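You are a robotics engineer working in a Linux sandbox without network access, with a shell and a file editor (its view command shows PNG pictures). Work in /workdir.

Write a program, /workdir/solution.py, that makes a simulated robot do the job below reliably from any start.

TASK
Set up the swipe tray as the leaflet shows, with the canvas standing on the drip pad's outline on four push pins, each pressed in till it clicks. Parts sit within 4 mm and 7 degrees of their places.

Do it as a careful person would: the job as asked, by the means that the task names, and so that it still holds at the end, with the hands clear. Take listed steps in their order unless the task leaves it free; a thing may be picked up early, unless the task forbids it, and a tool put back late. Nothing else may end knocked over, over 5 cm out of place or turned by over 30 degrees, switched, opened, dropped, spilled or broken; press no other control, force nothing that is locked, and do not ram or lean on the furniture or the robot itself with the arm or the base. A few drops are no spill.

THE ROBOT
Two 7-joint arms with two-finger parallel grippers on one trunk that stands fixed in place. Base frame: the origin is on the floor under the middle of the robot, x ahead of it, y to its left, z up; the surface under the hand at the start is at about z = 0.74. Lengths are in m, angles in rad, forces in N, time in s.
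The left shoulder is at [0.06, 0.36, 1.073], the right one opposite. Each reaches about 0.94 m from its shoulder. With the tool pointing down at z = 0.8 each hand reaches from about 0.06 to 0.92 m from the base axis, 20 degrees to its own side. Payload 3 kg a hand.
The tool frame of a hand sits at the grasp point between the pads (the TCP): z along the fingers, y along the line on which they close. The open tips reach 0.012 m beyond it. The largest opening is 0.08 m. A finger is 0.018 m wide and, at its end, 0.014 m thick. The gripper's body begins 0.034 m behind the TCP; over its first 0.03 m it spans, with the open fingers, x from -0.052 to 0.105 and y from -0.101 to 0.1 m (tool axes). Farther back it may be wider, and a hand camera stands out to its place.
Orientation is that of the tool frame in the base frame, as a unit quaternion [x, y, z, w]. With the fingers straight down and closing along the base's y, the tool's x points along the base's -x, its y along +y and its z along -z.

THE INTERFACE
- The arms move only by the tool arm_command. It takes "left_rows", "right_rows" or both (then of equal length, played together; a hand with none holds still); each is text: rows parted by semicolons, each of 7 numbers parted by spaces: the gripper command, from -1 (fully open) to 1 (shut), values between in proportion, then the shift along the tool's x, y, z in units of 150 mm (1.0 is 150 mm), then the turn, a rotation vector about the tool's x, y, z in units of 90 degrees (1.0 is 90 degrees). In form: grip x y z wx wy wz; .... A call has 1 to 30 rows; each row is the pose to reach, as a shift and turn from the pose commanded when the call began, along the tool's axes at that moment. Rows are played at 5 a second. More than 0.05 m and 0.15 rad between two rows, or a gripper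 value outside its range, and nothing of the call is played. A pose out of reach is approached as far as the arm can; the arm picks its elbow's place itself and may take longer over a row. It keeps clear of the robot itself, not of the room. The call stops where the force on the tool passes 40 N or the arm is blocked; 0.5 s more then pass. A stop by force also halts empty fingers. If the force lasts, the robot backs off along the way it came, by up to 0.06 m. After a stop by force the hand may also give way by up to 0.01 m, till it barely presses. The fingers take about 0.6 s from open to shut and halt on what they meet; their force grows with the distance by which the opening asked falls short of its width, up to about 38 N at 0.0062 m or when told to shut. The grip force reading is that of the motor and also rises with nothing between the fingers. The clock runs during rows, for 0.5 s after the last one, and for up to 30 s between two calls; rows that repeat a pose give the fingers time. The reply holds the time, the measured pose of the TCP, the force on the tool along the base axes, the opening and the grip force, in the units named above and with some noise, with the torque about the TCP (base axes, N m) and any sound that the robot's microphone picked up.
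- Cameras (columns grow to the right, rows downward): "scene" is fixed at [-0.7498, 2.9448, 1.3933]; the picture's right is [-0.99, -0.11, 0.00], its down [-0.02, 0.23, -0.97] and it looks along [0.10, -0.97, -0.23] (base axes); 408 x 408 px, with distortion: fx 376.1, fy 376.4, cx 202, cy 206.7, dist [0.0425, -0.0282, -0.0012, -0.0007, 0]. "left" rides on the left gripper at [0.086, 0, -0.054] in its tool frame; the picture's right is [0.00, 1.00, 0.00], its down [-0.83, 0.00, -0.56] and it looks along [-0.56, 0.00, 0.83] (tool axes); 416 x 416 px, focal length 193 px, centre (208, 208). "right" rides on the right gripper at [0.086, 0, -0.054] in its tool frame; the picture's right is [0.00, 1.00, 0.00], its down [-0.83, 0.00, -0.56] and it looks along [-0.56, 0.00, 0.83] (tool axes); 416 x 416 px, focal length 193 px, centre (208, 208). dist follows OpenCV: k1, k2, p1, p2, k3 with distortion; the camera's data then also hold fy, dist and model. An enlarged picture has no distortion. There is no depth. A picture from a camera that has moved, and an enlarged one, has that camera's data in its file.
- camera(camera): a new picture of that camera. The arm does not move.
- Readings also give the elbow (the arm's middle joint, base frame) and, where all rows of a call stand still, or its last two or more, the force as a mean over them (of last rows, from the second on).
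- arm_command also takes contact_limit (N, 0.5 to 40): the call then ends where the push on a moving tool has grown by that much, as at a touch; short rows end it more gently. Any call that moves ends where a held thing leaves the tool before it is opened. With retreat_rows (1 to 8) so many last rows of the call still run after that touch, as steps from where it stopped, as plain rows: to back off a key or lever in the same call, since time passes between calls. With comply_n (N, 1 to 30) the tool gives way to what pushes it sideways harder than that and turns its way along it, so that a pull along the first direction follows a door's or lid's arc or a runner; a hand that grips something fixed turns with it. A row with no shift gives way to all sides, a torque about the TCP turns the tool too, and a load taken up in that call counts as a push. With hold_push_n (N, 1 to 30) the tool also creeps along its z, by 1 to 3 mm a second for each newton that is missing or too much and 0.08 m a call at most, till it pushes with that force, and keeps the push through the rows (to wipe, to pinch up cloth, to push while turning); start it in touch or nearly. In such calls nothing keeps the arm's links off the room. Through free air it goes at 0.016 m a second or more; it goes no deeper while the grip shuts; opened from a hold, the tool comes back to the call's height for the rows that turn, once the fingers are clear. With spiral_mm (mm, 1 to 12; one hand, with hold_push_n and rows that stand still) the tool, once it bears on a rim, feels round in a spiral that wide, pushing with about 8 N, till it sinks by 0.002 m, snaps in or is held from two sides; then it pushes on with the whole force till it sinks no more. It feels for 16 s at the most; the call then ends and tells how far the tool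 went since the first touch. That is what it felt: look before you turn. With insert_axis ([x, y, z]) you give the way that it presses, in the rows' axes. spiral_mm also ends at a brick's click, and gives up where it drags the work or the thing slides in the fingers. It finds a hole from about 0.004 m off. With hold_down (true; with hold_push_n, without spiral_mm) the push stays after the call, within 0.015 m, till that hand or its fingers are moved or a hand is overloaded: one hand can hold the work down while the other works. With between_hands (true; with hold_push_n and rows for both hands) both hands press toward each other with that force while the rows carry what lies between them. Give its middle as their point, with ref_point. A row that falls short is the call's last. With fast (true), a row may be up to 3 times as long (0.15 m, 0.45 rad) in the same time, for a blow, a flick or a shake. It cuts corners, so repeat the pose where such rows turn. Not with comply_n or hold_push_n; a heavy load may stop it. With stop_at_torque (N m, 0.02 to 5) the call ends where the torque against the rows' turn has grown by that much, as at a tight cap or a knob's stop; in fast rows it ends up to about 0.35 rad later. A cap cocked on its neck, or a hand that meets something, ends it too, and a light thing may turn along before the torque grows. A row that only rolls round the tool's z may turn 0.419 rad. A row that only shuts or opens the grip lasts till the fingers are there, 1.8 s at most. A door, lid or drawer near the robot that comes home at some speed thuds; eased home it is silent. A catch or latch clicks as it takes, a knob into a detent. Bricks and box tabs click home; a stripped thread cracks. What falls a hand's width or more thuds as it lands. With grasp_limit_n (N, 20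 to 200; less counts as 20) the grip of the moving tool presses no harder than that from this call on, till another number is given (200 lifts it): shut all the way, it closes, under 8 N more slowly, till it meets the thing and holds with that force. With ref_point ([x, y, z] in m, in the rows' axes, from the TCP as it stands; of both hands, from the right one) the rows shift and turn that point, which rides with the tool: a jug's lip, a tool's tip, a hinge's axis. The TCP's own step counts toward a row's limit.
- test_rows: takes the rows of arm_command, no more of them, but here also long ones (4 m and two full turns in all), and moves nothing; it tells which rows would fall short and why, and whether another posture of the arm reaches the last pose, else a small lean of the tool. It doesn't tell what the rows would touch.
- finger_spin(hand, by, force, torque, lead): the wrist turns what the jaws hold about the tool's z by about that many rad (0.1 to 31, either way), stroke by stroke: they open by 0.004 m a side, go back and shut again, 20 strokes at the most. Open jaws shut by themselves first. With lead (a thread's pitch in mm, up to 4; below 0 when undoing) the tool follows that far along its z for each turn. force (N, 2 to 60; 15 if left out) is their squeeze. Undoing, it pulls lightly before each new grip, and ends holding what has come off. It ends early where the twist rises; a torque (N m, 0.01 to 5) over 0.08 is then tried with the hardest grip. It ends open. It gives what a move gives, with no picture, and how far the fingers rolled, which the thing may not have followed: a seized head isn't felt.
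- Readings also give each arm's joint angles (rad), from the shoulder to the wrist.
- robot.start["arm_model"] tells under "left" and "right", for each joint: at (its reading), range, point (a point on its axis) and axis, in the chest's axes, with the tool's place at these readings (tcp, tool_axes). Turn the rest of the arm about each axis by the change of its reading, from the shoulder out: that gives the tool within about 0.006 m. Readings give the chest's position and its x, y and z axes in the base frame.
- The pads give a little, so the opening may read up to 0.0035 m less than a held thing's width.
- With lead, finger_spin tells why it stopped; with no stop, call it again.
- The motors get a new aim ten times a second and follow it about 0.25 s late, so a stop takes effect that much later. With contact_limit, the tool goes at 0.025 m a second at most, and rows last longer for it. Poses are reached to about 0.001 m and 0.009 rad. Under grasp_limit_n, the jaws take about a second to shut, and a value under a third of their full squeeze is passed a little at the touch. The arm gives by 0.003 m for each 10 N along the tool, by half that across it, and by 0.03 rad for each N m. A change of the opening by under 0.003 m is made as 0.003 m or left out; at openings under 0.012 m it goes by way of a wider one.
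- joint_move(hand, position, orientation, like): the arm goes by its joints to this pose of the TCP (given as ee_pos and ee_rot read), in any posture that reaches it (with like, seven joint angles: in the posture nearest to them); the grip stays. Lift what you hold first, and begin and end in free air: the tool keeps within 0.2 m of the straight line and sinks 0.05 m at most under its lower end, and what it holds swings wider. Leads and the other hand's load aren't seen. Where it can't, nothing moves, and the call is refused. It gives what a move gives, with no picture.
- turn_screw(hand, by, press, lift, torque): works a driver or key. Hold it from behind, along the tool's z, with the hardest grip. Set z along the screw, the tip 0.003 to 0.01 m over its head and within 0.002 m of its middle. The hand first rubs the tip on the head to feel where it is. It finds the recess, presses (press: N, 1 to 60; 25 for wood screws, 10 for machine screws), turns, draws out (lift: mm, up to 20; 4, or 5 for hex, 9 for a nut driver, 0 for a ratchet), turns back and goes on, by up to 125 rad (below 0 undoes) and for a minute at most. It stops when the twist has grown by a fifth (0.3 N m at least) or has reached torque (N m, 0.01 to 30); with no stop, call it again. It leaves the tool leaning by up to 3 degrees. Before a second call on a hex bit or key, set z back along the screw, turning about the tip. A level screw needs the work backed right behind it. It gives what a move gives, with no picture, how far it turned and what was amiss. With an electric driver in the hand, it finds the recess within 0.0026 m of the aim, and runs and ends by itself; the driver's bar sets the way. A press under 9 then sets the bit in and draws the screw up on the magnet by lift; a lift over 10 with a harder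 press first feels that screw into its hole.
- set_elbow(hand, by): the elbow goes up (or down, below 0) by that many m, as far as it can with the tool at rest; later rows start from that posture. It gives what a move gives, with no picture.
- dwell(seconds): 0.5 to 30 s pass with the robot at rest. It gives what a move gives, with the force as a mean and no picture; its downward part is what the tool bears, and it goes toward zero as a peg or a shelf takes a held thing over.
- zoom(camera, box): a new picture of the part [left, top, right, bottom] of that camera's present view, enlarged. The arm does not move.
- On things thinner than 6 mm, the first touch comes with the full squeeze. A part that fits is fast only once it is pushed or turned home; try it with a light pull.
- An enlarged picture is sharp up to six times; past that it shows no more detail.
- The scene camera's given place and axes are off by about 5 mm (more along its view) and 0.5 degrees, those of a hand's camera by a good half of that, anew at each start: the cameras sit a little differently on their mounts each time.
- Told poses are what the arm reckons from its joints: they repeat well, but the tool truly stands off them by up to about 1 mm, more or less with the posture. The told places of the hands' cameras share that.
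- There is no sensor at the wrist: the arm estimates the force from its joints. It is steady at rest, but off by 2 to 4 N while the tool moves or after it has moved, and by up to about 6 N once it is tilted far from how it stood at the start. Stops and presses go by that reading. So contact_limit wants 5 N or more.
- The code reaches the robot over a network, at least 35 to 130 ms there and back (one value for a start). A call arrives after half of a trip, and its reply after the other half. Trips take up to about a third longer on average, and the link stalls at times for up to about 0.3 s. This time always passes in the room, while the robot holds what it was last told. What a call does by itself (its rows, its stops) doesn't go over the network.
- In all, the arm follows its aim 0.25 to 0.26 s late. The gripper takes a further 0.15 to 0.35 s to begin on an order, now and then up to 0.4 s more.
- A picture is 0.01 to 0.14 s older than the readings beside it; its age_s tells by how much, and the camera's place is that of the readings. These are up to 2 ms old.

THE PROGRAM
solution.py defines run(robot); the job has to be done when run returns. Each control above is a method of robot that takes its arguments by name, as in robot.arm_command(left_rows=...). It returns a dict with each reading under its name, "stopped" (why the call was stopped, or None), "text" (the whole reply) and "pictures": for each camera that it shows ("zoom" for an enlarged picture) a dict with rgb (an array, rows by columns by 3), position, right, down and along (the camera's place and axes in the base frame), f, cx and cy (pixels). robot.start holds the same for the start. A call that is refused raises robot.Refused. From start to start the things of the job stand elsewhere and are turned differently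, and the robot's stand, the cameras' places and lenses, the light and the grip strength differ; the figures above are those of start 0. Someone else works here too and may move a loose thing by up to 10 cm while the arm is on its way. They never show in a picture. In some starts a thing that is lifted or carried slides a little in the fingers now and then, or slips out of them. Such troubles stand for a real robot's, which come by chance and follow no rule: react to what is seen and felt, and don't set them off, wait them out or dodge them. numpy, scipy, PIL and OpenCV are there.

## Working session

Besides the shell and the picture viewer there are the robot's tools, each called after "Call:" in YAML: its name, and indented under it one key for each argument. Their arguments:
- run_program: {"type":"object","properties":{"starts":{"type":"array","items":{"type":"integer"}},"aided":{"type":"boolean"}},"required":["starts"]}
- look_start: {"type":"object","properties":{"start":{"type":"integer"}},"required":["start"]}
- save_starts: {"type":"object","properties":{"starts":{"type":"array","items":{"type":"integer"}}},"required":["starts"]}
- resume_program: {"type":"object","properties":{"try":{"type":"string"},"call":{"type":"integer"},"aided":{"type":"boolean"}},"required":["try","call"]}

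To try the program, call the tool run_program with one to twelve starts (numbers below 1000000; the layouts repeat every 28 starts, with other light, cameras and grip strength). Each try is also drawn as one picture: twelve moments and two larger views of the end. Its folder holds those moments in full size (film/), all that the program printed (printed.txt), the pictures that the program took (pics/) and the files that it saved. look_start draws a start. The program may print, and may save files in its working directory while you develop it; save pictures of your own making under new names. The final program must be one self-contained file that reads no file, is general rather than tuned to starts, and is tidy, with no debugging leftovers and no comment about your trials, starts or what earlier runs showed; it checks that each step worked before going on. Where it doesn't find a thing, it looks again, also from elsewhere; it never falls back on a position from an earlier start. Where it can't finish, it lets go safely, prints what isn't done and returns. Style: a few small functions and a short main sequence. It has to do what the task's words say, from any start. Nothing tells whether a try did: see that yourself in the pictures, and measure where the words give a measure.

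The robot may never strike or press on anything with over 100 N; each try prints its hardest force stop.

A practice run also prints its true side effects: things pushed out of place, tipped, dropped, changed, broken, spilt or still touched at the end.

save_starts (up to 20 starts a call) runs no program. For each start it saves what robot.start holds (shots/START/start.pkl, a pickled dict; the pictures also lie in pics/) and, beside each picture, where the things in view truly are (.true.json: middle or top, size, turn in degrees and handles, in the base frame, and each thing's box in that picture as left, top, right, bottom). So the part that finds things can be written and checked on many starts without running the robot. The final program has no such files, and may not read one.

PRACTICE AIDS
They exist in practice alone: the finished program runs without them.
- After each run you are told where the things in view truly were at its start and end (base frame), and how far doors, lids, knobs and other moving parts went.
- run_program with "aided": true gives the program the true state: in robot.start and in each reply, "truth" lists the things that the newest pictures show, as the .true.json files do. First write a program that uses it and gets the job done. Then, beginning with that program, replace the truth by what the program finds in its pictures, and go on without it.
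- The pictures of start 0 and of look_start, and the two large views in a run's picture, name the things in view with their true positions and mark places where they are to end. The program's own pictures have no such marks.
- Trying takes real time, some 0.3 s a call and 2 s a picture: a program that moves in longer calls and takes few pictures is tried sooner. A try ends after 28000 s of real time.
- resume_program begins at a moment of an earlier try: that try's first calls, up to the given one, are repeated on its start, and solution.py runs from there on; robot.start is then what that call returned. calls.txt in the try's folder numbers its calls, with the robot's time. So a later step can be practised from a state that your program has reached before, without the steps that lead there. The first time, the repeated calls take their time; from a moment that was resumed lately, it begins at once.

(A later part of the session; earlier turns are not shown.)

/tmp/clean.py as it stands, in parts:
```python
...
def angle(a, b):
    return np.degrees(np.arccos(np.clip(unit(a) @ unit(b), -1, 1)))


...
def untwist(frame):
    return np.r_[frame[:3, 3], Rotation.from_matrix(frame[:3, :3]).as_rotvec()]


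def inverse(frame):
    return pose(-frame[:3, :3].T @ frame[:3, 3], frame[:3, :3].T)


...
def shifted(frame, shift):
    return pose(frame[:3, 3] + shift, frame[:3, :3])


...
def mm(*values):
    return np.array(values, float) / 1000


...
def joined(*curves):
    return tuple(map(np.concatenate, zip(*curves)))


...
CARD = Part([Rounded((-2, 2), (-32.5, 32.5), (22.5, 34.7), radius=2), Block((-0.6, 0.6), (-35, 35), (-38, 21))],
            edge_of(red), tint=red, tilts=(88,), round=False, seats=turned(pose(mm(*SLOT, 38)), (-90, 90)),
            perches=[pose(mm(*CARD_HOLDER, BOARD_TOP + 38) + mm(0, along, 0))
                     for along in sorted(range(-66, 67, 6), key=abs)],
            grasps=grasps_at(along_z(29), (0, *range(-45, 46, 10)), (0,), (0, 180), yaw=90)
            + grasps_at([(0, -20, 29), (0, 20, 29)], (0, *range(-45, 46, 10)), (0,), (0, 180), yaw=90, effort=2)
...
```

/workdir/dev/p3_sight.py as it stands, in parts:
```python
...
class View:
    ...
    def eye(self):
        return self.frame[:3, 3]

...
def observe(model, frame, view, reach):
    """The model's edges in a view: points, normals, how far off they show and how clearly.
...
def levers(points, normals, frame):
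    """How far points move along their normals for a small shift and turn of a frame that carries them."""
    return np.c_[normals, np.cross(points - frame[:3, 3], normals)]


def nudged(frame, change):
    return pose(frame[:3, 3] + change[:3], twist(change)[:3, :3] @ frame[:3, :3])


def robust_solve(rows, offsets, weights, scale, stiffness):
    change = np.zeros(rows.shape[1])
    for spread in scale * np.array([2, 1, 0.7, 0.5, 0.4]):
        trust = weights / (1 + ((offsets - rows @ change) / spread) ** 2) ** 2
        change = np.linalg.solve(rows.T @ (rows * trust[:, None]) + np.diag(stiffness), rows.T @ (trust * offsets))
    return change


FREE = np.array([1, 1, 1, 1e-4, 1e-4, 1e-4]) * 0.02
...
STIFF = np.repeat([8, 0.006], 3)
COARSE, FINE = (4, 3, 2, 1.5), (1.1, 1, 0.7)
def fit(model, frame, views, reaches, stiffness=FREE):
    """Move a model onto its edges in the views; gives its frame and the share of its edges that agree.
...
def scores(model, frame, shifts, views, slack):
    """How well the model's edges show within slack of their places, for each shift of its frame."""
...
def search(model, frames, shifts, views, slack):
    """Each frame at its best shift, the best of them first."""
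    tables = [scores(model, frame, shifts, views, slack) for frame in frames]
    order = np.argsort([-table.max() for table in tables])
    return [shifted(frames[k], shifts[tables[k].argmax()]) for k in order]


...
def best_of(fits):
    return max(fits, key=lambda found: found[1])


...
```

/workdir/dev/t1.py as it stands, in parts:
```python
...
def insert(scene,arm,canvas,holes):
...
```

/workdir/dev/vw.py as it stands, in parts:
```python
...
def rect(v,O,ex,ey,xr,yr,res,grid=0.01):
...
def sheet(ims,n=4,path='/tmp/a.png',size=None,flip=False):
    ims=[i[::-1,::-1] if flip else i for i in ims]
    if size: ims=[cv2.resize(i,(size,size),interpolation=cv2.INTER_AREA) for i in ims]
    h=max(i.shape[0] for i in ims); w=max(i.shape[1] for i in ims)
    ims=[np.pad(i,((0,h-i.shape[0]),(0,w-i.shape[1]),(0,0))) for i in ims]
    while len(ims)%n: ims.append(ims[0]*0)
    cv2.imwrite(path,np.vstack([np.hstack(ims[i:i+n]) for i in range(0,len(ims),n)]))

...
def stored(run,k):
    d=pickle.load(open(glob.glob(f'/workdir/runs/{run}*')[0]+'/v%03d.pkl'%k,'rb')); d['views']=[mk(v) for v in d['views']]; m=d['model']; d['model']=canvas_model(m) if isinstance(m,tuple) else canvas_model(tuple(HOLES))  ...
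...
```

View /tmp/a.png

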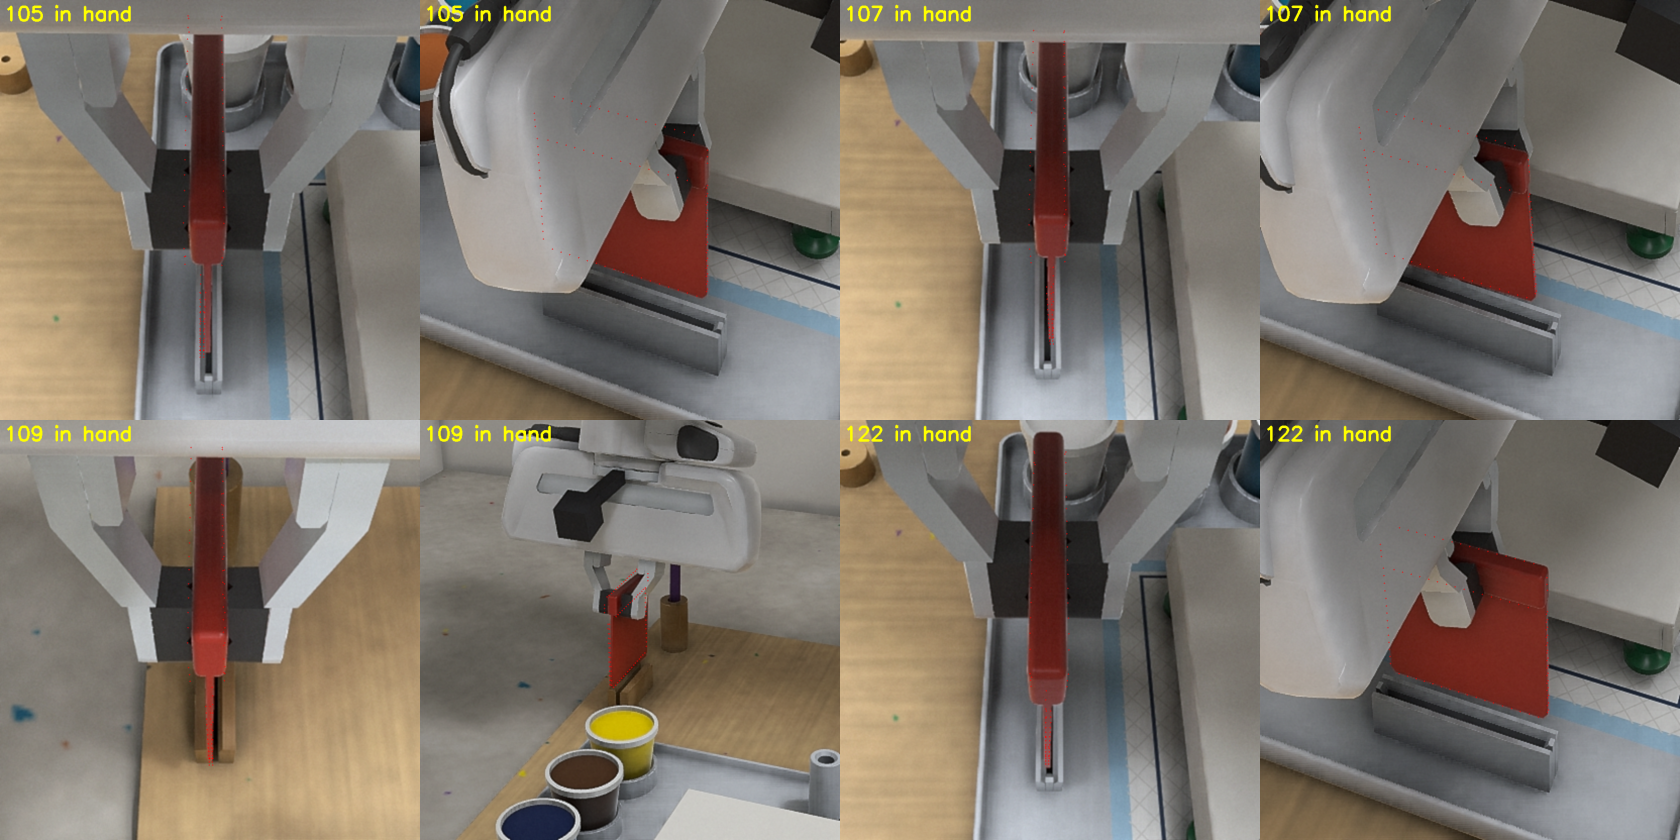

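```bash
cd /workdir; python3 - <<'E'
from dev.st import *
d=stored('046_start176',105); V=d['views']; new,old=d['frames']
def fit2(model, frame, views, reaches, stiffness=FREE):
    slips, trusts = np.zeros((len(views), 3)), np.repeat([view.trust for view in views], 3)
    for reach in mm(*reaches):
        found = []
        for own, slip, view in zip(np.eye(len(views)), slips, views):
            points, normals, offsets, weights = observe(model, shifted(frame, slip), view, reach)
            found.append((np.c_[levers(points, normals, frame), np.kron(own, normals)], offsets, weights))
        rows, offsets, weights = joined(*found)
        change = robust_solve(rows, offsets, weights, reach / 2, np.r_[stiffness, trusts])
        frame, slips = nudged(frame, change), slips + change[6:].reshape(-1, 3)
    agree = weights * np.exp(-((offsets - rows @ change) / (0.4 * reach)) ** 2)
    n=[len(f[1]) for f in found]
    print(np.round(1000*(frame-old)[:3,3],1),np.round(np.degrees(untwist(inverse(old)@frame)[3:]),1),(slips*1000).round(1).tolist(),n,[a.mean().round(2) for a in np.split(agree,np.cumsum(n)[:-1])], agree.mean())
    return frame
a=fit2(CARD,old,V,COARSE[2:]+FINE,STIFF); b=fit2(CARD,old,V,COARSE+FINE,STIFF/8); c=fit2(CARD,new,V,FINE,STIFF/30)
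ims=[]
for f in (old,b,new):
    for v in V:
        im=big(v,CARD,f,3); m=cv2.resize(v.free,None,fx=3,fy=3,interpolation=0); im[m==0]=im[m==0]*0.6
        ims.append(im[::-1,::-1][150:1100,250:1150])
sheet([ims[i] for i in (0,2,4,1,3,5)],3,size=600)
E
```

```text
[-0.   0.1  0. ] [-0.1 -0.2 -0.3] [[-0.0, 0.1, -0.0], [-0.0, -0.2, 0.1]] [60, 32] [np.float64(0.39), np.float64(0.06)] 0.27754226128204207
[-3.5 -0.2  0.5] [ 0.2 -0.6 -0.9] [[0.0, 0.2, -0.0], [-1.2, -0.8, 0.2]] [68, 39] [np.float64(0.44), np.float64(0.48)] 0.45771792517401144
[-6.7  1.7  6.3] [ 2.7  1.4 -0.1] [[0.0, -0.0, -0.0], [-0.0, 0.0, -0.0]] [63, 38] [np.float64(0.73), np.float64(0.74)] 0.7340496114345422
```

View /tmp/a.png

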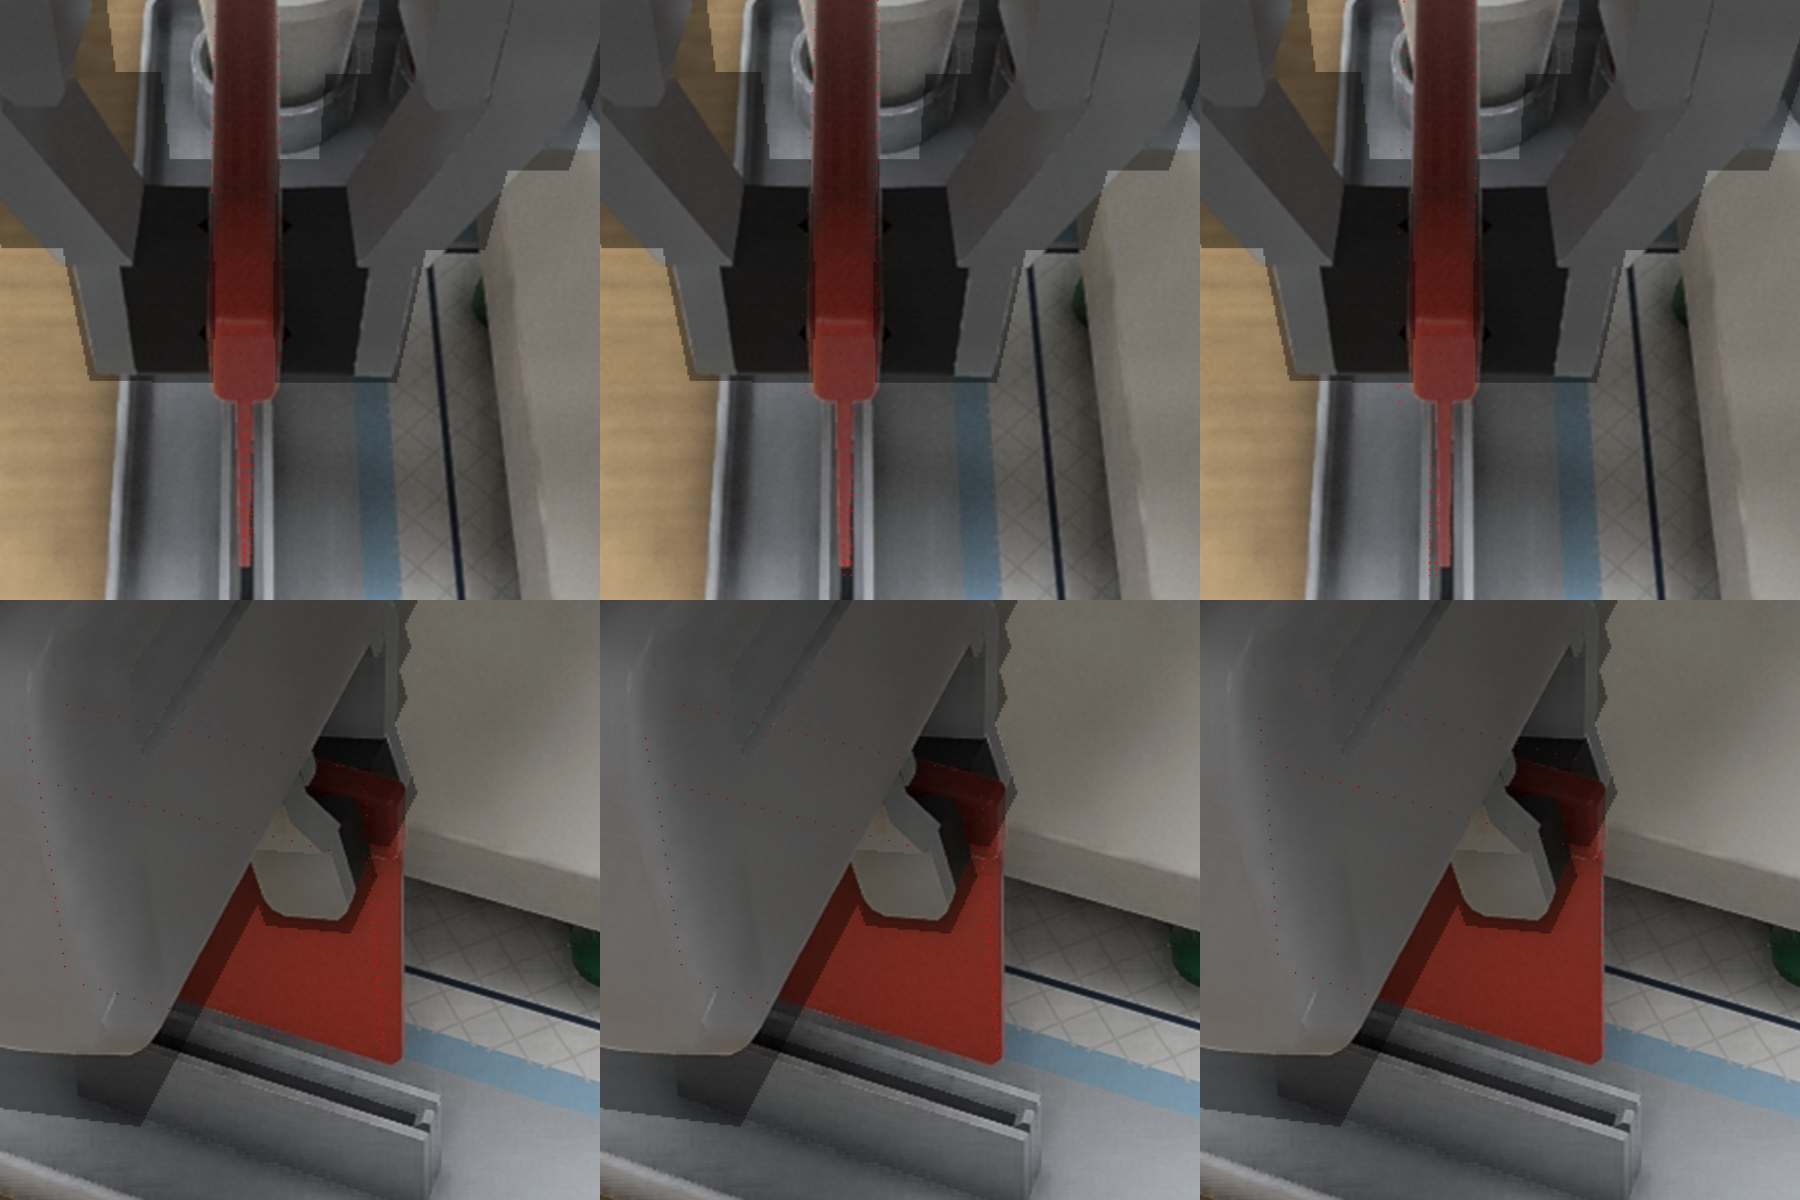

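```bash
cd /workdir; cat > /tmp/ih.py <<'E'
import sys; sys.path.insert(0,'/workdir')
from dev.st import *
import re
for f in sorted(glob.glob('runs/03[3-9]_start*/log.txt')+glob.glob('runs/046_start*/log.txt')):
    for l in open(f):
        m=re.search(r'in hand (\D+) \[.*?\] (\S+) (\S+) (\[.*?\]) (\S+) (\S+) (.*)#(\d+)',l)
        if m and float(m[2])<0.5:
            run=f.split('/')[1]; d=stored(run,int(m[8]))
            if not d.get('frames'): continue
            new,old=d['frames']; M=d['model']; V=d['views']
            a=best_of([fit(M,old,V,FINE if len(V)==1 else COARSE[2:]+FINE,STIFF),fit(M,old,V,COARSE+FINE,STIFF/8)])[0]
            sc=[[float(scores(M,fr,np.zeros((1,3)),V,s)[0].round(2)) for fr in (a,new)] for s in (.0013,.002)]
            print(run,m[8],m[1],m[2],m[3],m[4],m[5],sc,m[7][:60],flush=True)
E
python3 /tmp/ih.py
```

```text
033_start100 31 pin 0.3096 0.7967 [7.0, 0.5, -0.2] 26.9 [[0.17, 0.69], [0.22, 0.7]] ERR [-0.4, -1.2, 0.1] [7.2, -2.1, -0.5] tilt 94/93.9/94.1 
033_start101 108 copper pot 0.1869 0.681 [18.0, 0.4, 5.8] 42.04 [[0.42, 0.82], [0.51, 0.78]] ERR [0.3, 0.7, 0.2] [-4.0, 18.2, 6.0] tilt 46/42.1/0.2 
033_start102 105 yellow pot 0.3304 0.4504 [3.0, -0.4, -0.5] 1.425 [[0.68, 0.69], [0.74, 0.74]] ERR [-1.2, 7.1, 7.6] [-3.0, 9.5, 7.0] tilt 37/1.5/0.2 
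033_start102 109 yellow pot 0.3268 0.5672 [9.2, 2.9, 3.1] 41.13 [[0.56, 0.9], [0.62, 0.9]] ERR [0.1, 0.4, 1.5] [-9.5, 0.8, 4.7] tilt 49/41.4/0.2 
033_start103 84 copper pot 0.3096 0.7276 [23.4, 1.4, 7.5] 19.99 [[0.47, 0.8], [0.55, 0.8]] ERR [0.6, 0.2, 0.0] [-10.0, 21.0, 7.4] tilt 20/19.6/0.4 
033_start105 17 pin 0.3205 0.6542 [-7.3, 0.8, 0.3] 29.03 [[0.21, 0.47], [0.18, 0.53]] ERR [0.5, -0.2, -0.8] [-9.3, -1.8, -0.2] tilt 95/93.8/93.8 
033_start105 47 pin 0.3855 0.6328 [-2.2, -0.7, 1.0] 15.45 [[0.51, 0.61], [0.55, 0.62]] ERR [-0.0, -0.0, -0.4] [-0.0, 3.6, 0.7] tilt 93/92.8/94.2 
033_start106 45 pin 0.3246 0.4446 [-0.2, -1.8, -0.0] 1.478 [[0.08, 0.08], [0.09, 0.09]] ERR [5.8, 3.4, -3.9] [4.7, 5.0, -3.9] tilt 97/92.7/94.2 
034_start109 43 pin 0.3554 0.7246 [-2.6, 1.6, 4.2] 19.63 [[0.55, 0.54], [0.68, 0.66]] ERR [-1.0, -2.9, -2.7] [-0.2, 0.4, -0.1] tilt 93/106.2/93.7 
034_start113 64 canvas 0.4825 0.6653 [1.3, -1.7, -1.3] 0.5737 [[0.37, 0.84], [0.45, 0.84]] ERR [-1.4, -1.3, -2.3] [-0.1, 0.1, -0.6] tilt 180/179.4/179.
034_start113 111 card 0.348 0.5832 [-17.7, 4.7, 15.4] 22.21 [[0.22, 0.61], [0.31, 0.65]] ERR [-12.5, -3.1, -8.0] [3.8, 1.4, 8.8] tilt 7/22.3/0.2 
034_start116 68 canvas 0.4861 0.6265 [0.4, -2.2, -4.2] 0.6578 [[0.42, 0.8], [0.44, 0.8]] ERR [-0.3, -4.0, -2.5] [0.0, 0.3, -0.3] tilt 180/179.3/179.8
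034_start117 106 teal pot 0.4503 0.7191 [-0.6, -0.9, 4.5] 0.9715 [[0.8, 0.81], [0.76, 0.82]] ERR [1.2, 1.1, -0.2] [0.3, 0.5, 4.3] tilt 0/0.8/0.2 
034_start117 111 navy pot 0.3325 0.4525 [-0.2, -2.3, 1.2] 4.477 [[0.66, 0.61], [0.69, 0.64]] ERR [10.9, -11.4, 8.6] [9.1, -12.7, 9.8] tilt 4/4.6/0.1 
034_start117 118 navy pot 0.4426 0.6721 [-1.9, -0.8, 0.9] 13.76 [[0.83, 0.88], [0.84, 0.87]] ERR [0.0, 1.0, -0.4] [0.6, 0.4, 1.8] tilt 88/86.4/100.2 
035_start111 102 umber pot 0.3359 0.6266 [6.6, 0.5, 10.6] 20.63 [[0.64, 0.84], [0.7, 0.83]] ERR [-0.2, 1.6, -1.0] [-3.1, 7.5, 9.6] tilt 21/20.4/0.2 
035_start111 144 stylus 0.1505 0.7453 [-5.2, 21.0, 16.6] 24.96 [[0.0, 0.75], [0.01, 0.86]] ERR [0.7, 7.1, 10.4] [25.3, 12.1, 21.1] tilt 25/25.3/0.5 
035_start113 64 canvas 0.4897 0.65 [1.1, -1.5, -1.8] 0.4314 [[0.45, 0.83], [0.47, 0.85]] ERR [-0.4, -2.0, -2.4] [0.6, -0.3, -0.9] tilt 180/179.6/179.
035_start113 99 yellow pot 0.3598 0.4798 [0.1, -0.1, 0.8] 1.872 [[0.59, 0.67], [0.67, 0.72]] ERR [0.5, -12.2, 0.2] [0.5, -12.5, 1.0] tilt 9/1.8/0.1 
035_start113 101 yellow pot 0.4096 0.6178 [-10.5, -0.4, 7.1] 9.687 [[0.76, 0.9], [0.81, 0.91]] ERR [-0.4, -0.3, -0.2] [10.7, 5.7, 0.5] tilt 10/9.9/0.5 
035_start117 87 navy pot 0.3058 0.6998 [-3.8, -0.8, 11.1] 0.4392 [[0.75, 0.89], [0.77, 0.84]] ERR [1.0, 1.0, 0.5] [2.1, -2.7, 11.6] tilt 1/0.1/0.3 
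035_start118 54 pin 0.3606 0.7798 [-0.5, 0.6, 0.9] 15.59 [[0.51, 0.65], [0.67, 0.64]] ERR [0.1, -0.5, -0.1] [-0.7, -0.4, 1.0] tilt 41/40.8/43.3 
035_start119 34 pin 0.3783 0.8351 [2.8, 0.5, 0.1] 16.92 [[0.54, 0.74], [0.73, 0.75]] ERR [-0.1, 0.8, 0.6] [1.7, -1.8, 0.8] tilt 89/89.6/94.0 
035_start120 103 card 0.4427 0.6095 [5.8, -1.6, 1.0] 3.672 [[0.39, 0.46], [0.37, 0.53]] ERR [-5.1, -2.0, -0.7] [0.8, -0.4, 0.3] tilt 0/3.7/0.0 
035_start122 55 pin 0.408 0.7444 [3.0, 0.4, 5.0] 0.5543 [[0.13, 0.61], [0.18, 0.62]] ERR [-1.5, 0.8, -0.4] [1.5, 0.4, 4.7] tilt 0/0.2/0.4 
038_start125 67 canvas 0.432 0.6438 [-0.4, -3.0, -4.6] 0.6796 [[0.39, 0.7], [0.44, 0.77]]  
038_start126 43 pin 0.3429 0.7045 [-5.4, 0.3, 1.2] 20.17 [[0.33, 0.6], [0.5, 0.58]]  
038_start126 49 pin 0.3345 0.4545 [0.0, -0.1, 0.0] 0.1086 [[0.19, 0.19], [0.27, 0.27]]  
038_start126 78 canvas 0.3847 0.6759 [-6.6, -2.3, 1.5] 0.08944 [[0.63, 0.76], [0.65, 0.78]]  
038_start127 28 pin 0.3234 0.6772 [-0.7, -0.3, -2.1] 17.03 [[0.47, 0.58], [0.56, 0.62]]  
038_start131 67 canvas 0.4844 0.6444 [1.2, -1.8, -0.5] 0.5804 [[0.44, 0.81], [0.47, 0.85]]  
038_start133 17 pin 0.3369 0.5116 [-13.5, 1.7, 4.0] 16.43 [[0.15, 0.52], [0.2, 0.61]]  
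038_start133 19 pin 0.4556 0.6398 [6.9, -0.2, -3.6] 7.973 [[0.48, 0.54], [0.6, 0.55]]  
038_start133 46 pin 0.3809 0.6793 [-2.2, -1.0, 1.0] 17.51 [[0.47, 0.59], [0.5, 0.7]]  
038_start133 77 canvas 0.4974 0.6391 [2.3, -1.5, -0.8] 0.6584 [[0.43, 0.75], [0.47, 0.82]]  
038_start135 115 yellow pot 0.3235 0.5826 [-1.2, 0.2, 4.9] 1.435 [[0.85, 0.75], [0.88, 0.78]]  
039_start126 20 pin 0.3766 0.8557 [7.4, -0.9, 0.8] 37.47 [[0.07, 0.72], [0.1, 0.72]]  
039_start126 115 navy pot 0.3916 0.6901 [-2.2, -0.2, 12.5] 0.7019 [[0.69, 0.87], [0.7, 0.88]]  
039_start136 80 canvas 0.4727 0.5981 [-1.3, -2.1, -3.1] 1.005 [[0.42, 0.78], [0.45, 0.82]]  
039_start138 125 yellow pot 0.3305 0.6568 [0.1, 0.8, 12.6] 0.6972 [[0.74, 0.85], [0.8, 0.9]]  
039_start139 69 canvas 0.458 0.617 [1.0, -2.0, -1.2] 0.5303 [[0.42, 0.81], [0.46, 0.76]]  
039_start146 43 pin 0.3991 0.7842 [-1.4, 1.2, 0.6] 12.63 [[0.52, 0.61], [0.58, 0.6]]  
039_start146 76 white pot 0.4523 0.5723 [-0.9, 1.3, 0.3] 2.656 [[0.82, 0.8], [0.81, 0.81]]  
039_start162 74 canvas 0.4467 0.5933 [1.0, -1.3, -2.1] 0.6063 [[0.4, 0.8], [0.45, 0.85]]  
039_start162 84 white pot 0.4717 0.5917 [0.3, -0.0, 0.4] 0.6563 [[0.79, 0.79], [0.83, 0.83]]  
046_start168 71 canvas 0.453 0.573 [0.7, -0.3, 1.1] 0.2302 [[0.41, 0.42], [0.45, 0.45]]  
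046_start168 105 teal pot 0.2752 0.6113 [15.7, -1.3, 5.9] 39.45 [[0.52, 0.85], [0.58, 0.84]]  
046_start172 68 canvas 0.4979 0.6469 [2.0, -1.0, 0.5] 0.3829 [[0.41, 0.81], [0.43, 0.82]]  
046_start175 20 pin 0.2236 0.729 [3.2, 0.2, 7.4] 17.46 [[0.09, 0.86], [0.11, 0.76]]  
046_start175 75 canvas 0.4554 0.6345 [-0.7, -1.5, -1.5] 0.4866 [[0.41, 0.82], [0.45, 0.83]]  
046_start175 105 umber pot 0.3592 0.5631 [-10.4, -2.5, 8.3] 8.315 [[0.82, 0.95], [0.8, 0.94]]  
046_start176 75 white pot 0.4999 0.6199 [0.8, 0.4, 1.0] 0.6014 [[0.74, 0.74], [0.76, 0.76]]  
046_start176 105 card 0.4861 0.7342 [8.2, 1.8, -4.5] 3.035 [[0.32, 0.28], [0.36, 0.34]]  
046_start177 39 pin 0.3634 0.8115 [3.0, 1.2, 0.1] 12.72 [[0.67, 0.65], [0.71, 0.67]]  
046_start178 73 copper pot 0.2963 0.7296 [14.1, 1.7, 7.1] 42.68 [[0.58, 0.85], [0.61, 0.85]]  
046_start182 43 pin 0.3061 0.6676 [-6.0, -0.7, 0.9] 24.91 [[0.35, 0.43], [0.38, 0.39]]  
046_start182 74 canvas 0.4683 0.6504 [-0.7, -2.3, -2.8] 0.398 [[0.4, 0.74], [0.44, 0.8]]  
```

```bash
cd /workdir; cat > /tmp/ic.py <<'E'
import sys; sys.path.insert(0,'/workdir')
from dev.st import *
import re
for f in sorted(glob.glob('runs/03[3-9]_start*/log.txt')+glob.glob('runs/046_start*/log.txt')):
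    for l in open(f):
        m=re.search(r'in hand (card) \[.*?\] (\S+) (\S+) (\[.*?\]) (\S+) (\S+) (.*)#(\d+)',l)
        if m:
            run=f.split('/')[1]; d=stored(run,int(m[8]))
            if not d.get('frames'): continue
            new,old=d['frames']; M=d['model']; V=d['views']
            t=[x for x in (d['truth'][0] if d['truth'] and d['truth'][0] else []) if 'card' in x['name'] and 'holder' not in x['name']]
            ref=np.array(t[0]['centre']) if t else old[:3,3]
            out=[]
            for st in (STIFF/8,STIFF/30):
                fr,a=fit(M,old,V,(6,4,3,2,1.5,1.25),st); out+=[((fr[:3,3]-ref)*1000).round(1).tolist(),round(angle(fr[:3,2],old[:3,2]),1),round(a,2)]
            print(run,m[8],'T' if t else '-',m[2],m[3],((old[:3,3]-ref)*1000).round(1).tolist(),((new[:3,3]-ref)*1000).round(1).tolist(),'|',*out,flush=True)
E
python3 /tmp/ic.py
```

```text
033_start100 121 T 0.503 0.503 [0.5, 1.2, 0.9] [0.1, 0.5, 0.9] | [-0.3, -0.1, 1.2] 0.6 0.85 [-0.4, -0.2, 1.2] 0.6 0.85
033_start101 135 T 0.5125 0.5125 [-0.4, 0.8, 0.3] [-0.6, 0.4, 0.3] | [-0.7, -0.3, -0.7] 1.3 0.83 [-0.7, -0.5, -1.6] 1.4 0.85
033_start102 122 T 0.5577 0.5577 [-0.6, 1.5, 0.7] [-1.4, 0.7, 0.6] | [-1.2, 0.8, 0.7] 1.2 0.75 [-1.2, 0.7, 0.4] 1.3 0.75
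033_start103 111 T 0.5542 0.5542 [0.7, 0.6, 1.5] [0.3, 0.8, 1.3] | [-0.7, 1.1, 1.3] 0.9 0.71 [-0.9, 1.1, 1.2] 0.8 0.71
033_start104 146 T 0.5238 0.5238 [-0.4, 1.1, 1.2] [-0.5, 0.4, 1.2] | [-0.4, -0.3, 0.5] 0.7 0.85 [-0.3, -0.6, -0.3] 0.7 0.85
033_start105 118 T 0.5655 0.5655 [-1.2, 1.9, 0.6] [-1.6, 1.3, 0.5] | [-1.8, 0.9, -0.1] 2.1 0.76 [-1.9, 0.8, -0.4] 2.1 0.76
033_start106 125 T 0.5929 0.5929 [-0.4, 0.7, -0.1] [-1.9, -0.6, -1.1] | [-1.6, -0.6, -1.0] 1.5 0.86 [-1.7, -0.7, -1.5] 1.5 0.86
033_start107 113 T 0.5273 0.5273 [0.0, 0.6, 1.0] [-0.4, 0.5, 0.9] | [-1.0, 0.2, 0.2] 1.2 0.83 [-0.9, -0.3, -1.0] 1.3 0.78
033_start107 133 T 0.6462 0.6462 [-5.3, -0.6, -0.3] [-0.8, -0.0, 0.2] | [-0.2, 0.3, 0.3] 0.8 0.64 [0.9, 0.3, 0.3] 0.7 0.63
034_start108 107 T 0.5481 0.5481 [1.0, -0.5, 0.5] [-1.0, -0.7, 0.1] | [-0.8, -0.7, 0.2] 1.3 0.81 [-1.1, -0.8, 0.1] 1.3 0.82
034_start109 117 T 0.5184 0.5184 [0.6, 0.8, -1.1] [-2.4, -0.8, -0.8] | [-2.0, -0.7, -0.7] 1.5 0.8 [-2.6, -0.8, -0.6] 1.5 0.78
034_start110 109 T 0.8296 0.8296 [-0.2, -0.4, -1.2] [-0.3, -0.5, -1.2] | [-0.1, 0.2, -1.2] 2.4 0.62 [-0.4, 0.3, -1.4] 2.8 0.63
034_start111 141 T 0.7337 0.7337 [-0.4, 0.7, -0.2] [-0.3, 0.1, -0.4] | [0.1, -0.0, -1.0] 0.2 0.85 [0.1, -0.0, -1.1] 0.2 0.86
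034_start112 119 T 0.6174 0.6174 [-0.8, -0.4, -0.7] [-2.8, -0.8, -0.9] | [-2.5, -0.5, -0.9] 2.3 0.8 [-2.9, -0.6, -0.9] 2.4 0.81
034_start113 111 T 0.348 0.5832 [3.8, 1.4, 8.8] [-12.5, -3.1, -8.0] | [3.2, 1.9, 7.6] 2.4 0.28 [2.2, 1.3, 4.8] 0.5 0.42
034_start113 113 T 0.5197 0.5197 [9.0, 2.2, -11.7] [8.9, 2.1, -10.3] | [9.1, 2.2, -11.5] 1.4 0.43 [9.2, 2.1, -15.3] 1.9 0.39
034_start113 117 T 0.5748 0.5748 [0.0, 0.6, -0.1] [-0.0, 0.0, 0.1] | [-0.7, -0.8, 0.3] 0.8 0.64 [-0.8, -0.9, 0.4] 0.8 0.64
034_start114 125 T 0.5435 0.5435 [0.7, -0.4, 1.1] [-1.5, 0.2, -0.2] | [-1.1, 0.1, -0.2] 0.9 0.74 [-1.3, -0.1, -1.1] 0.9 0.76
034_start115 98 T 0.5667 0.5667 [-0.0, 0.1, -0.0] [-0.4, -0.2, -0.2] | [-0.8, -0.8, -1.0] 1.5 0.87 [-0.8, -1.1, -1.9] 1.6 0.85
034_start116 113 T 0.5899 0.5899 [0.3, -0.0, 1.1] [-0.0, -0.1, 1.0] | [-0.1, -0.4, -0.0] 0.7 0.76 [-0.1, -0.5, -0.5] 0.6 0.77
034_start117 142 T 0.5425 0.5425 [1.2, 0.7, -0.3] [1.1, 0.7, 0.1] | [0.6, 0.6, -0.3] 0.1 0.82 [0.6, 0.6, -0.3] 0.1 0.82
035_start111 123 T 0.5222 0.5222 [0.1, 0.4, -0.1] [-2.2, -0.3, 0.0] | [-1.8, -0.1, 0.3] 1.9 0.78 [-2.2, -0.1, 0.6] 1.9 0.78
035_start113 118 T 0.5267 0.5267 [0.0, 0.0, 0.4] [-2.3, -0.4, 0.1] | [-1.8, -0.1, 0.3] 1.9 0.73 [-2.3, -0.1, 0.5] 1.9 0.71
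035_start117 104 T 0.5886 0.5886 [0.7, 0.4, 1.1] [0.6, 0.4, 1.2] | [0.7, 0.5, 1.1] 0.3 0.85 [0.7, 0.5, 1.1] 0.3 0.85
035_start118 107 T 0.5356 0.5356 [-0.4, 0.3, 1.2] [-3.5, 0.3, 0.9] | [-3.2, -0.0, 0.7] 1.7 0.71 [-3.8, -0.0, 0.7] 1.7 0.69
035_start119 129 T 0.6357 0.6357 [-0.6, 0.3, -0.7] [-0.8, 0.1, -0.6] | [-0.9, -0.0, -0.4] 0.8 0.79 [-1.0, -0.0, -0.2] 0.8 0.79
035_start120 103 T 0.4427 0.6095 [0.8, -0.4, 0.3] [-5.1, -2.0, -0.7] | [-3.3, -0.9, -0.5] 3.3 0.53 [-4.3, -1.0, -0.6] 3.4 0.52
035_start120 105 T 0.5382 0.5382 [-4.7, -1.2, -0.1] [-5.0, -0.9, -0.1] | [-5.7, -0.8, -0.6] 2.5 0.55 [-5.9, -0.8, -0.6] 2.5 0.54
035_start121 108 T 0.5241 0.5241 [0.5, -0.3, -1.2] [-1.8, -0.7, -1.3] | [-1.5, -0.2, -0.9] 1.9 0.72 [-2.0, -0.1, -0.4] 1.9 0.71
035_start122 104 T 0.5791 0.5791 [-0.4, 0.1, 0.0] [-3.3, 0.2, 0.2] | [-2.8, -0.3, -0.0] 1.3 0.63 [-3.4, -0.3, 0.0] 1.2 0.61
035_start123 106 T 0.619 0.619 [0.3, 0.0, -0.3] [-2.2, -1.4, -0.5] | [-1.9, -0.9, -0.2] 2.6 0.76 [-2.4, -0.9, -0.1] 2.8 0.75
038_start124 117 - 0.6066 0.6066 [0.0, 0.0, 0.0] [-0.3, -0.4, 0.1] | [-0.4, -1.7, -0.2] 0.8 0.67 [-0.5, -1.9, -0.4] 0.8 0.68
038_start125 107 - 0.6124 0.6124 [0.0, 0.0, 0.0] [0.2, 0.4, 0.0] | [0.8, 1.4, 0.6] 0.9 0.74 [0.9, 1.6, 1.0] 1.0 0.74
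038_start126 127 - 0.5983 0.5983 [0.0, 0.0, 0.0] [-0.6, -0.3, 0.0] | [-1.6, -0.2, 0.4] 1.4 0.8 [-2.0, -0.1, 0.8] 1.5 0.79
038_start127 111 - 0.5401 0.5401 [0.0, 0.0, 0.0] [-3.5, -0.4, -0.5] | [-3.2, -0.9, -0.8] 1.7 0.67 [-4.0, -0.9, -1.0] 1.8 0.63
038_start128 117 - 0.5537 0.5537 [0.0, 0.0, 0.0] [-2.3, -0.2, 0.1] | [-2.1, -0.1, 0.3] 1.9 0.78 [-2.6, -0.0, 0.6] 1.9 0.75
038_start129 125 - 0.5659 0.5659 [0.0, 0.0, 0.0] [-1.5, -0.9, 0.1] | [-1.3, -1.6, -0.1] 1.6 0.71 [-1.6, -1.8, -0.3] 1.5 0.71
038_start130 106 - 0.6087 0.6087 [0.0, 0.0, 0.0] [-1.5, -0.8, -0.4] | [-1.2, -0.3, 0.2] 1.9 0.74 [-1.5, -0.3, 0.4] 1.9 0.75
038_start131 107 - 0.6563 0.6563 [0.0, 0.0, 0.0] [-0.5, -0.1, -0.2] | [-0.9, 0.4, 0.3] 1.2 0.68 [-1.1, 0.5, 0.5] 1.2 0.68
038_start132 125 - 0.6306 0.6306 [0.0, 0.0, 0.0] [-0.3, -0.5, 0.4] | [-0.4, -0.8, 0.1] 0.3 0.81 [-0.4, -0.9, 0.1] 0.3 0.81
038_start133 117 - 0.5893 0.5893 [0.0, 0.0, 0.0] [-3.0, 0.5, 1.0] | [-2.7, 1.2, 1.2] 2.7 0.66 [-3.7, 1.5, 2.2] 2.9 0.64
038_start134 119 - 0.6395 0.6395 [0.0, 0.0, 0.0] [-2.8, 0.3, -0.2] | [-2.4, 0.5, 0.2] 2.5 0.71 [-3.1, 0.6, 0.6] 2.5 0.67
038_start135 122 - 0.6029 0.6029 [0.0, 0.0, 0.0] [0.4, -0.1, 0.2] | [1.5, -0.5, 0.7] 0.7 0.79 [1.8, -0.4, 1.0] 0.7 0.8
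039_start126 132 - 0.5123 0.5123 [0.0, 0.0, 0.0] [-1.7, 0.1, 0.2] | [-1.2, 0.2, 0.1] 1.9 0.72 [-1.6, 0.2, 0.2] 1.9 0.72
039_start136 125 - 0.5475 0.5475 [0.0, 0.0, 0.0] [-0.1, 0.1, 0.0] | [0.1, 0.9, 0.8] 1.2 0.75 [-0.0, 1.0, 1.4] 1.2 0.74
039_start137 117 - 0.5928 0.5928 [0.0, 0.0, 0.0] [-0.1, -0.2, 0.1] | [-0.0, -0.6, -0.1] 0.3 0.82 [0.0, -0.7, -0.3] 0.3 0.81
039_start138 132 - 0.5401 0.5401 [0.0, 0.0, 0.0] [0.1, 0.0, -0.0] | [0.8, -0.3, -0.4] 0.3 0.72 [1.0, -0.4, -0.8] 0.2 0.72
039_start139 111 - 0.6081 0.6081 [0.0, 0.0, 0.0] [-0.1, 0.2, 0.1] | [0.1, 1.0, 0.7] 1.4 0.74 [-0.0, 1.1, 1.1] 1.5 0.73
039_start141 109 - 0.6733 0.6733 [0.0, 0.0, 0.0] [0.2, -0.2, -0.0] | [0.0, -0.2, 0.8] 1.2 0.49 [0.0, -0.1, 1.9] 2.0 0.5
039_start145 112 - 0.5757 0.5757 [0.0, 0.0, 0.0] [-1.9, -1.5, 0.2] | [-1.6, -1.0, 1.0] 1.7 0.69 [-2.0, -1.1, 1.4] 1.8 0.68
039_start146 116 - 0.5296 0.5296 [0.0, 0.0, 0.0] [-2.8, 0.2, -0.1] | [-2.6, -0.2, -0.7] 0.6 0.71 [-2.9, 0.0, -0.6] 1.3 0.71
039_start158 106 - 0.5249 0.5249 [0.0, 0.0, 0.0] [-0.4, 0.2, -0.1] | [-1.4, 0.6, 0.5] 1.4 0.77 [-1.7, 0.7, 0.9] 1.4 0.75
039_start162 114 - 0.5248 0.5248 [0.0, 0.0, 0.0] [-0.2, 0.4, -0.1] | [0.1, -0.7, -1.2] 1.3 0.72 [0.3, -0.8, -2.3] 1.4 0.72
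039_start163 118 - 0.517 0.517 [0.0, 0.0, 0.0] [-0.4, 0.1, -0.1] | [-0.8, -0.2, -0.7] 1.4 0.71 [-0.9, -0.2, -1.0] 1.4 0.72
046_start168 127 - 0.5023 0.5023 [0.0, 0.0, 0.0] [-0.2, -0.1, 0.1] | [-0.4, 1.2, 0.7] 1.4 0.66 [-0.7, 1.4, 1.2] 1.4 0.65
046_start169 106 - 0.7013 0.7013 [0.0, 0.0, 0.0] [-0.2, 0.3, -0.0] | [-0.7, 0.7, 1.1] 1.4 0.5 [-0.6, 0.8, 2.2] 2.0 0.5
046_start170 112 - 0.5906 0.5906 [0.0, 0.0, 0.0] [-1.5, -0.6, 0.4] | [-1.1, -0.9, 0.2] 1.2 0.72 [-1.4, -1.0, 0.3] 1.2 0.72
046_start171 102 - 0.5597 0.5597 [0.0, 0.0, 0.0] [-0.4, -0.1, 0.1] | [-1.0, 0.5, 0.9] 1.6 0.74 [-1.4, 0.7, 1.6] 1.7 0.73
046_start172 108 - 0.6083 0.6083 [0.0, 0.0, 0.0] [-2.9, 0.2, -1.3] | [-2.6, 1.0, -0.5] 1.6 0.7 [-3.2, 1.0, -0.5] 1.6 0.69
046_start175 117 - 0.6293 0.6293 [0.0, 0.0, 0.0] [-0.3, -0.0, -0.0] | [-0.5, 0.3, -0.6] 0.3 0.8 [-0.5, 0.3, -0.6] 0.3 0.8
046_start176 105 - 0.4861 0.7342 [0.0, 0.0, 0.0] [-6.7, 1.7, 6.4] | [-3.7, -0.8, 1.0] 2.5 0.69 [-4.8, -0.7, 2.1] 2.6 0.68
046_start176 107 - 0.5341 0.5341 [0.0, 0.0, 0.0] [0.5, -0.8, -1.8] | [0.7, -0.2, -1.5] 2.4 0.7 [1.2, -0.5, -2.5] 1.9 0.67
046_start176 109 - 0.502 0.502 [0.0, 0.0, 0.0] [-0.5, -0.0, -0.2] | [-0.3, -1.0, -0.8] 4.2 0.57 [-0.2, -2.4, -1.7] 4.2 0.62
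046_start176 113 - 0.5672 0.5672 [0.0, 0.0, 0.0] [-0.4, -0.0, -0.2] | [-0.5, -0.7, 0.1] 3.8 0.55 [-0.5, -1.3, -0.2] 3.8 0.54
046_start176 115 - 0.5636 0.5636 [0.0, 0.0, 0.0] [-0.4, -0.1, -0.1] | [-0.2, -1.5, -0.4] 2.5 0.65 [-0.0, -3.2, -1.3] 2.4 0.69
046_start176 122 - 0.551 0.551 [0.0, 0.0, 0.0] [0.1, 0.1, 0.0] | [0.5, -0.4, -0.4] 1.2 0.72 [0.7, -0.4, -0.6] 1.1 0.71
046_start177 112 - 0.5873 0.5873 [0.0, 0.0, 0.0] [-2.0, -0.6, 0.1] | [-1.7, -0.7, -0.1] 1.9 0.74 [-2.0, -0.8, -0.0] 1.9 0.73
046_start178 100 - 0.5788 0.5788 [0.0, 0.0, 0.0] [-0.4, -0.0, -0.1] | [-0.6, -0.3, -1.2] 0.1 0.71 [-0.6, -0.4, -2.0] 0.2 0.73
046_start179 107 - 0.6005 0.6005 [0.0, 0.0, 0.0] [-3.1, -0.2, -0.2] | [-2.7, -0.5, -0.1] 3.0 0.62 [-3.4, -0.5, -0.2] 3.1 0.58
046_start182 117 - 0.5763 0.5763 [0.0, 0.0, 0.0] [-0.2, 0.2, -0.1] | [-0.1, 1.0, -0.1] 1.0 0.73 [-0.2, 1.1, -0.1] 1.0 0.73
046_start191 105 - 0.5115 0.5115 [0.0, 0.0, 0.0] [-0.3, 0.1, -0.1] | [-0.6, -1.2, -1.3] 1.8 0.66 [-0.5, -1.4, -2.5] 1.8 0.65
```

```bash
cd /workdir; python3 - <<'E'
from dev.st import *
ims=[]
for run,k in (('035_start122',104),('035_start118',107),('035_start113',118),('034_start109',117)):
    d=stored(run,k); new,old=d['frames']
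    t=[x for x in d['truth'][0] if 'card' in x['name']]
    if not ims: print(t)
    ims.append(rect(d['views'][1],old[:3,3],old[:3,1],-old[:3,2],(-0.05,0.05),(-0.05,0.05),0.00018))
sheet(ims,2)
E
```

```text
[{'name': 'swipe card', 'centre': [0.527, 0.173, 0.827], 'size': [0.008, 0.07, 0.076], 'yaw': -90.0, 'tilt': 0, 'foot_top_z': [0.788, 0.865]}]
```

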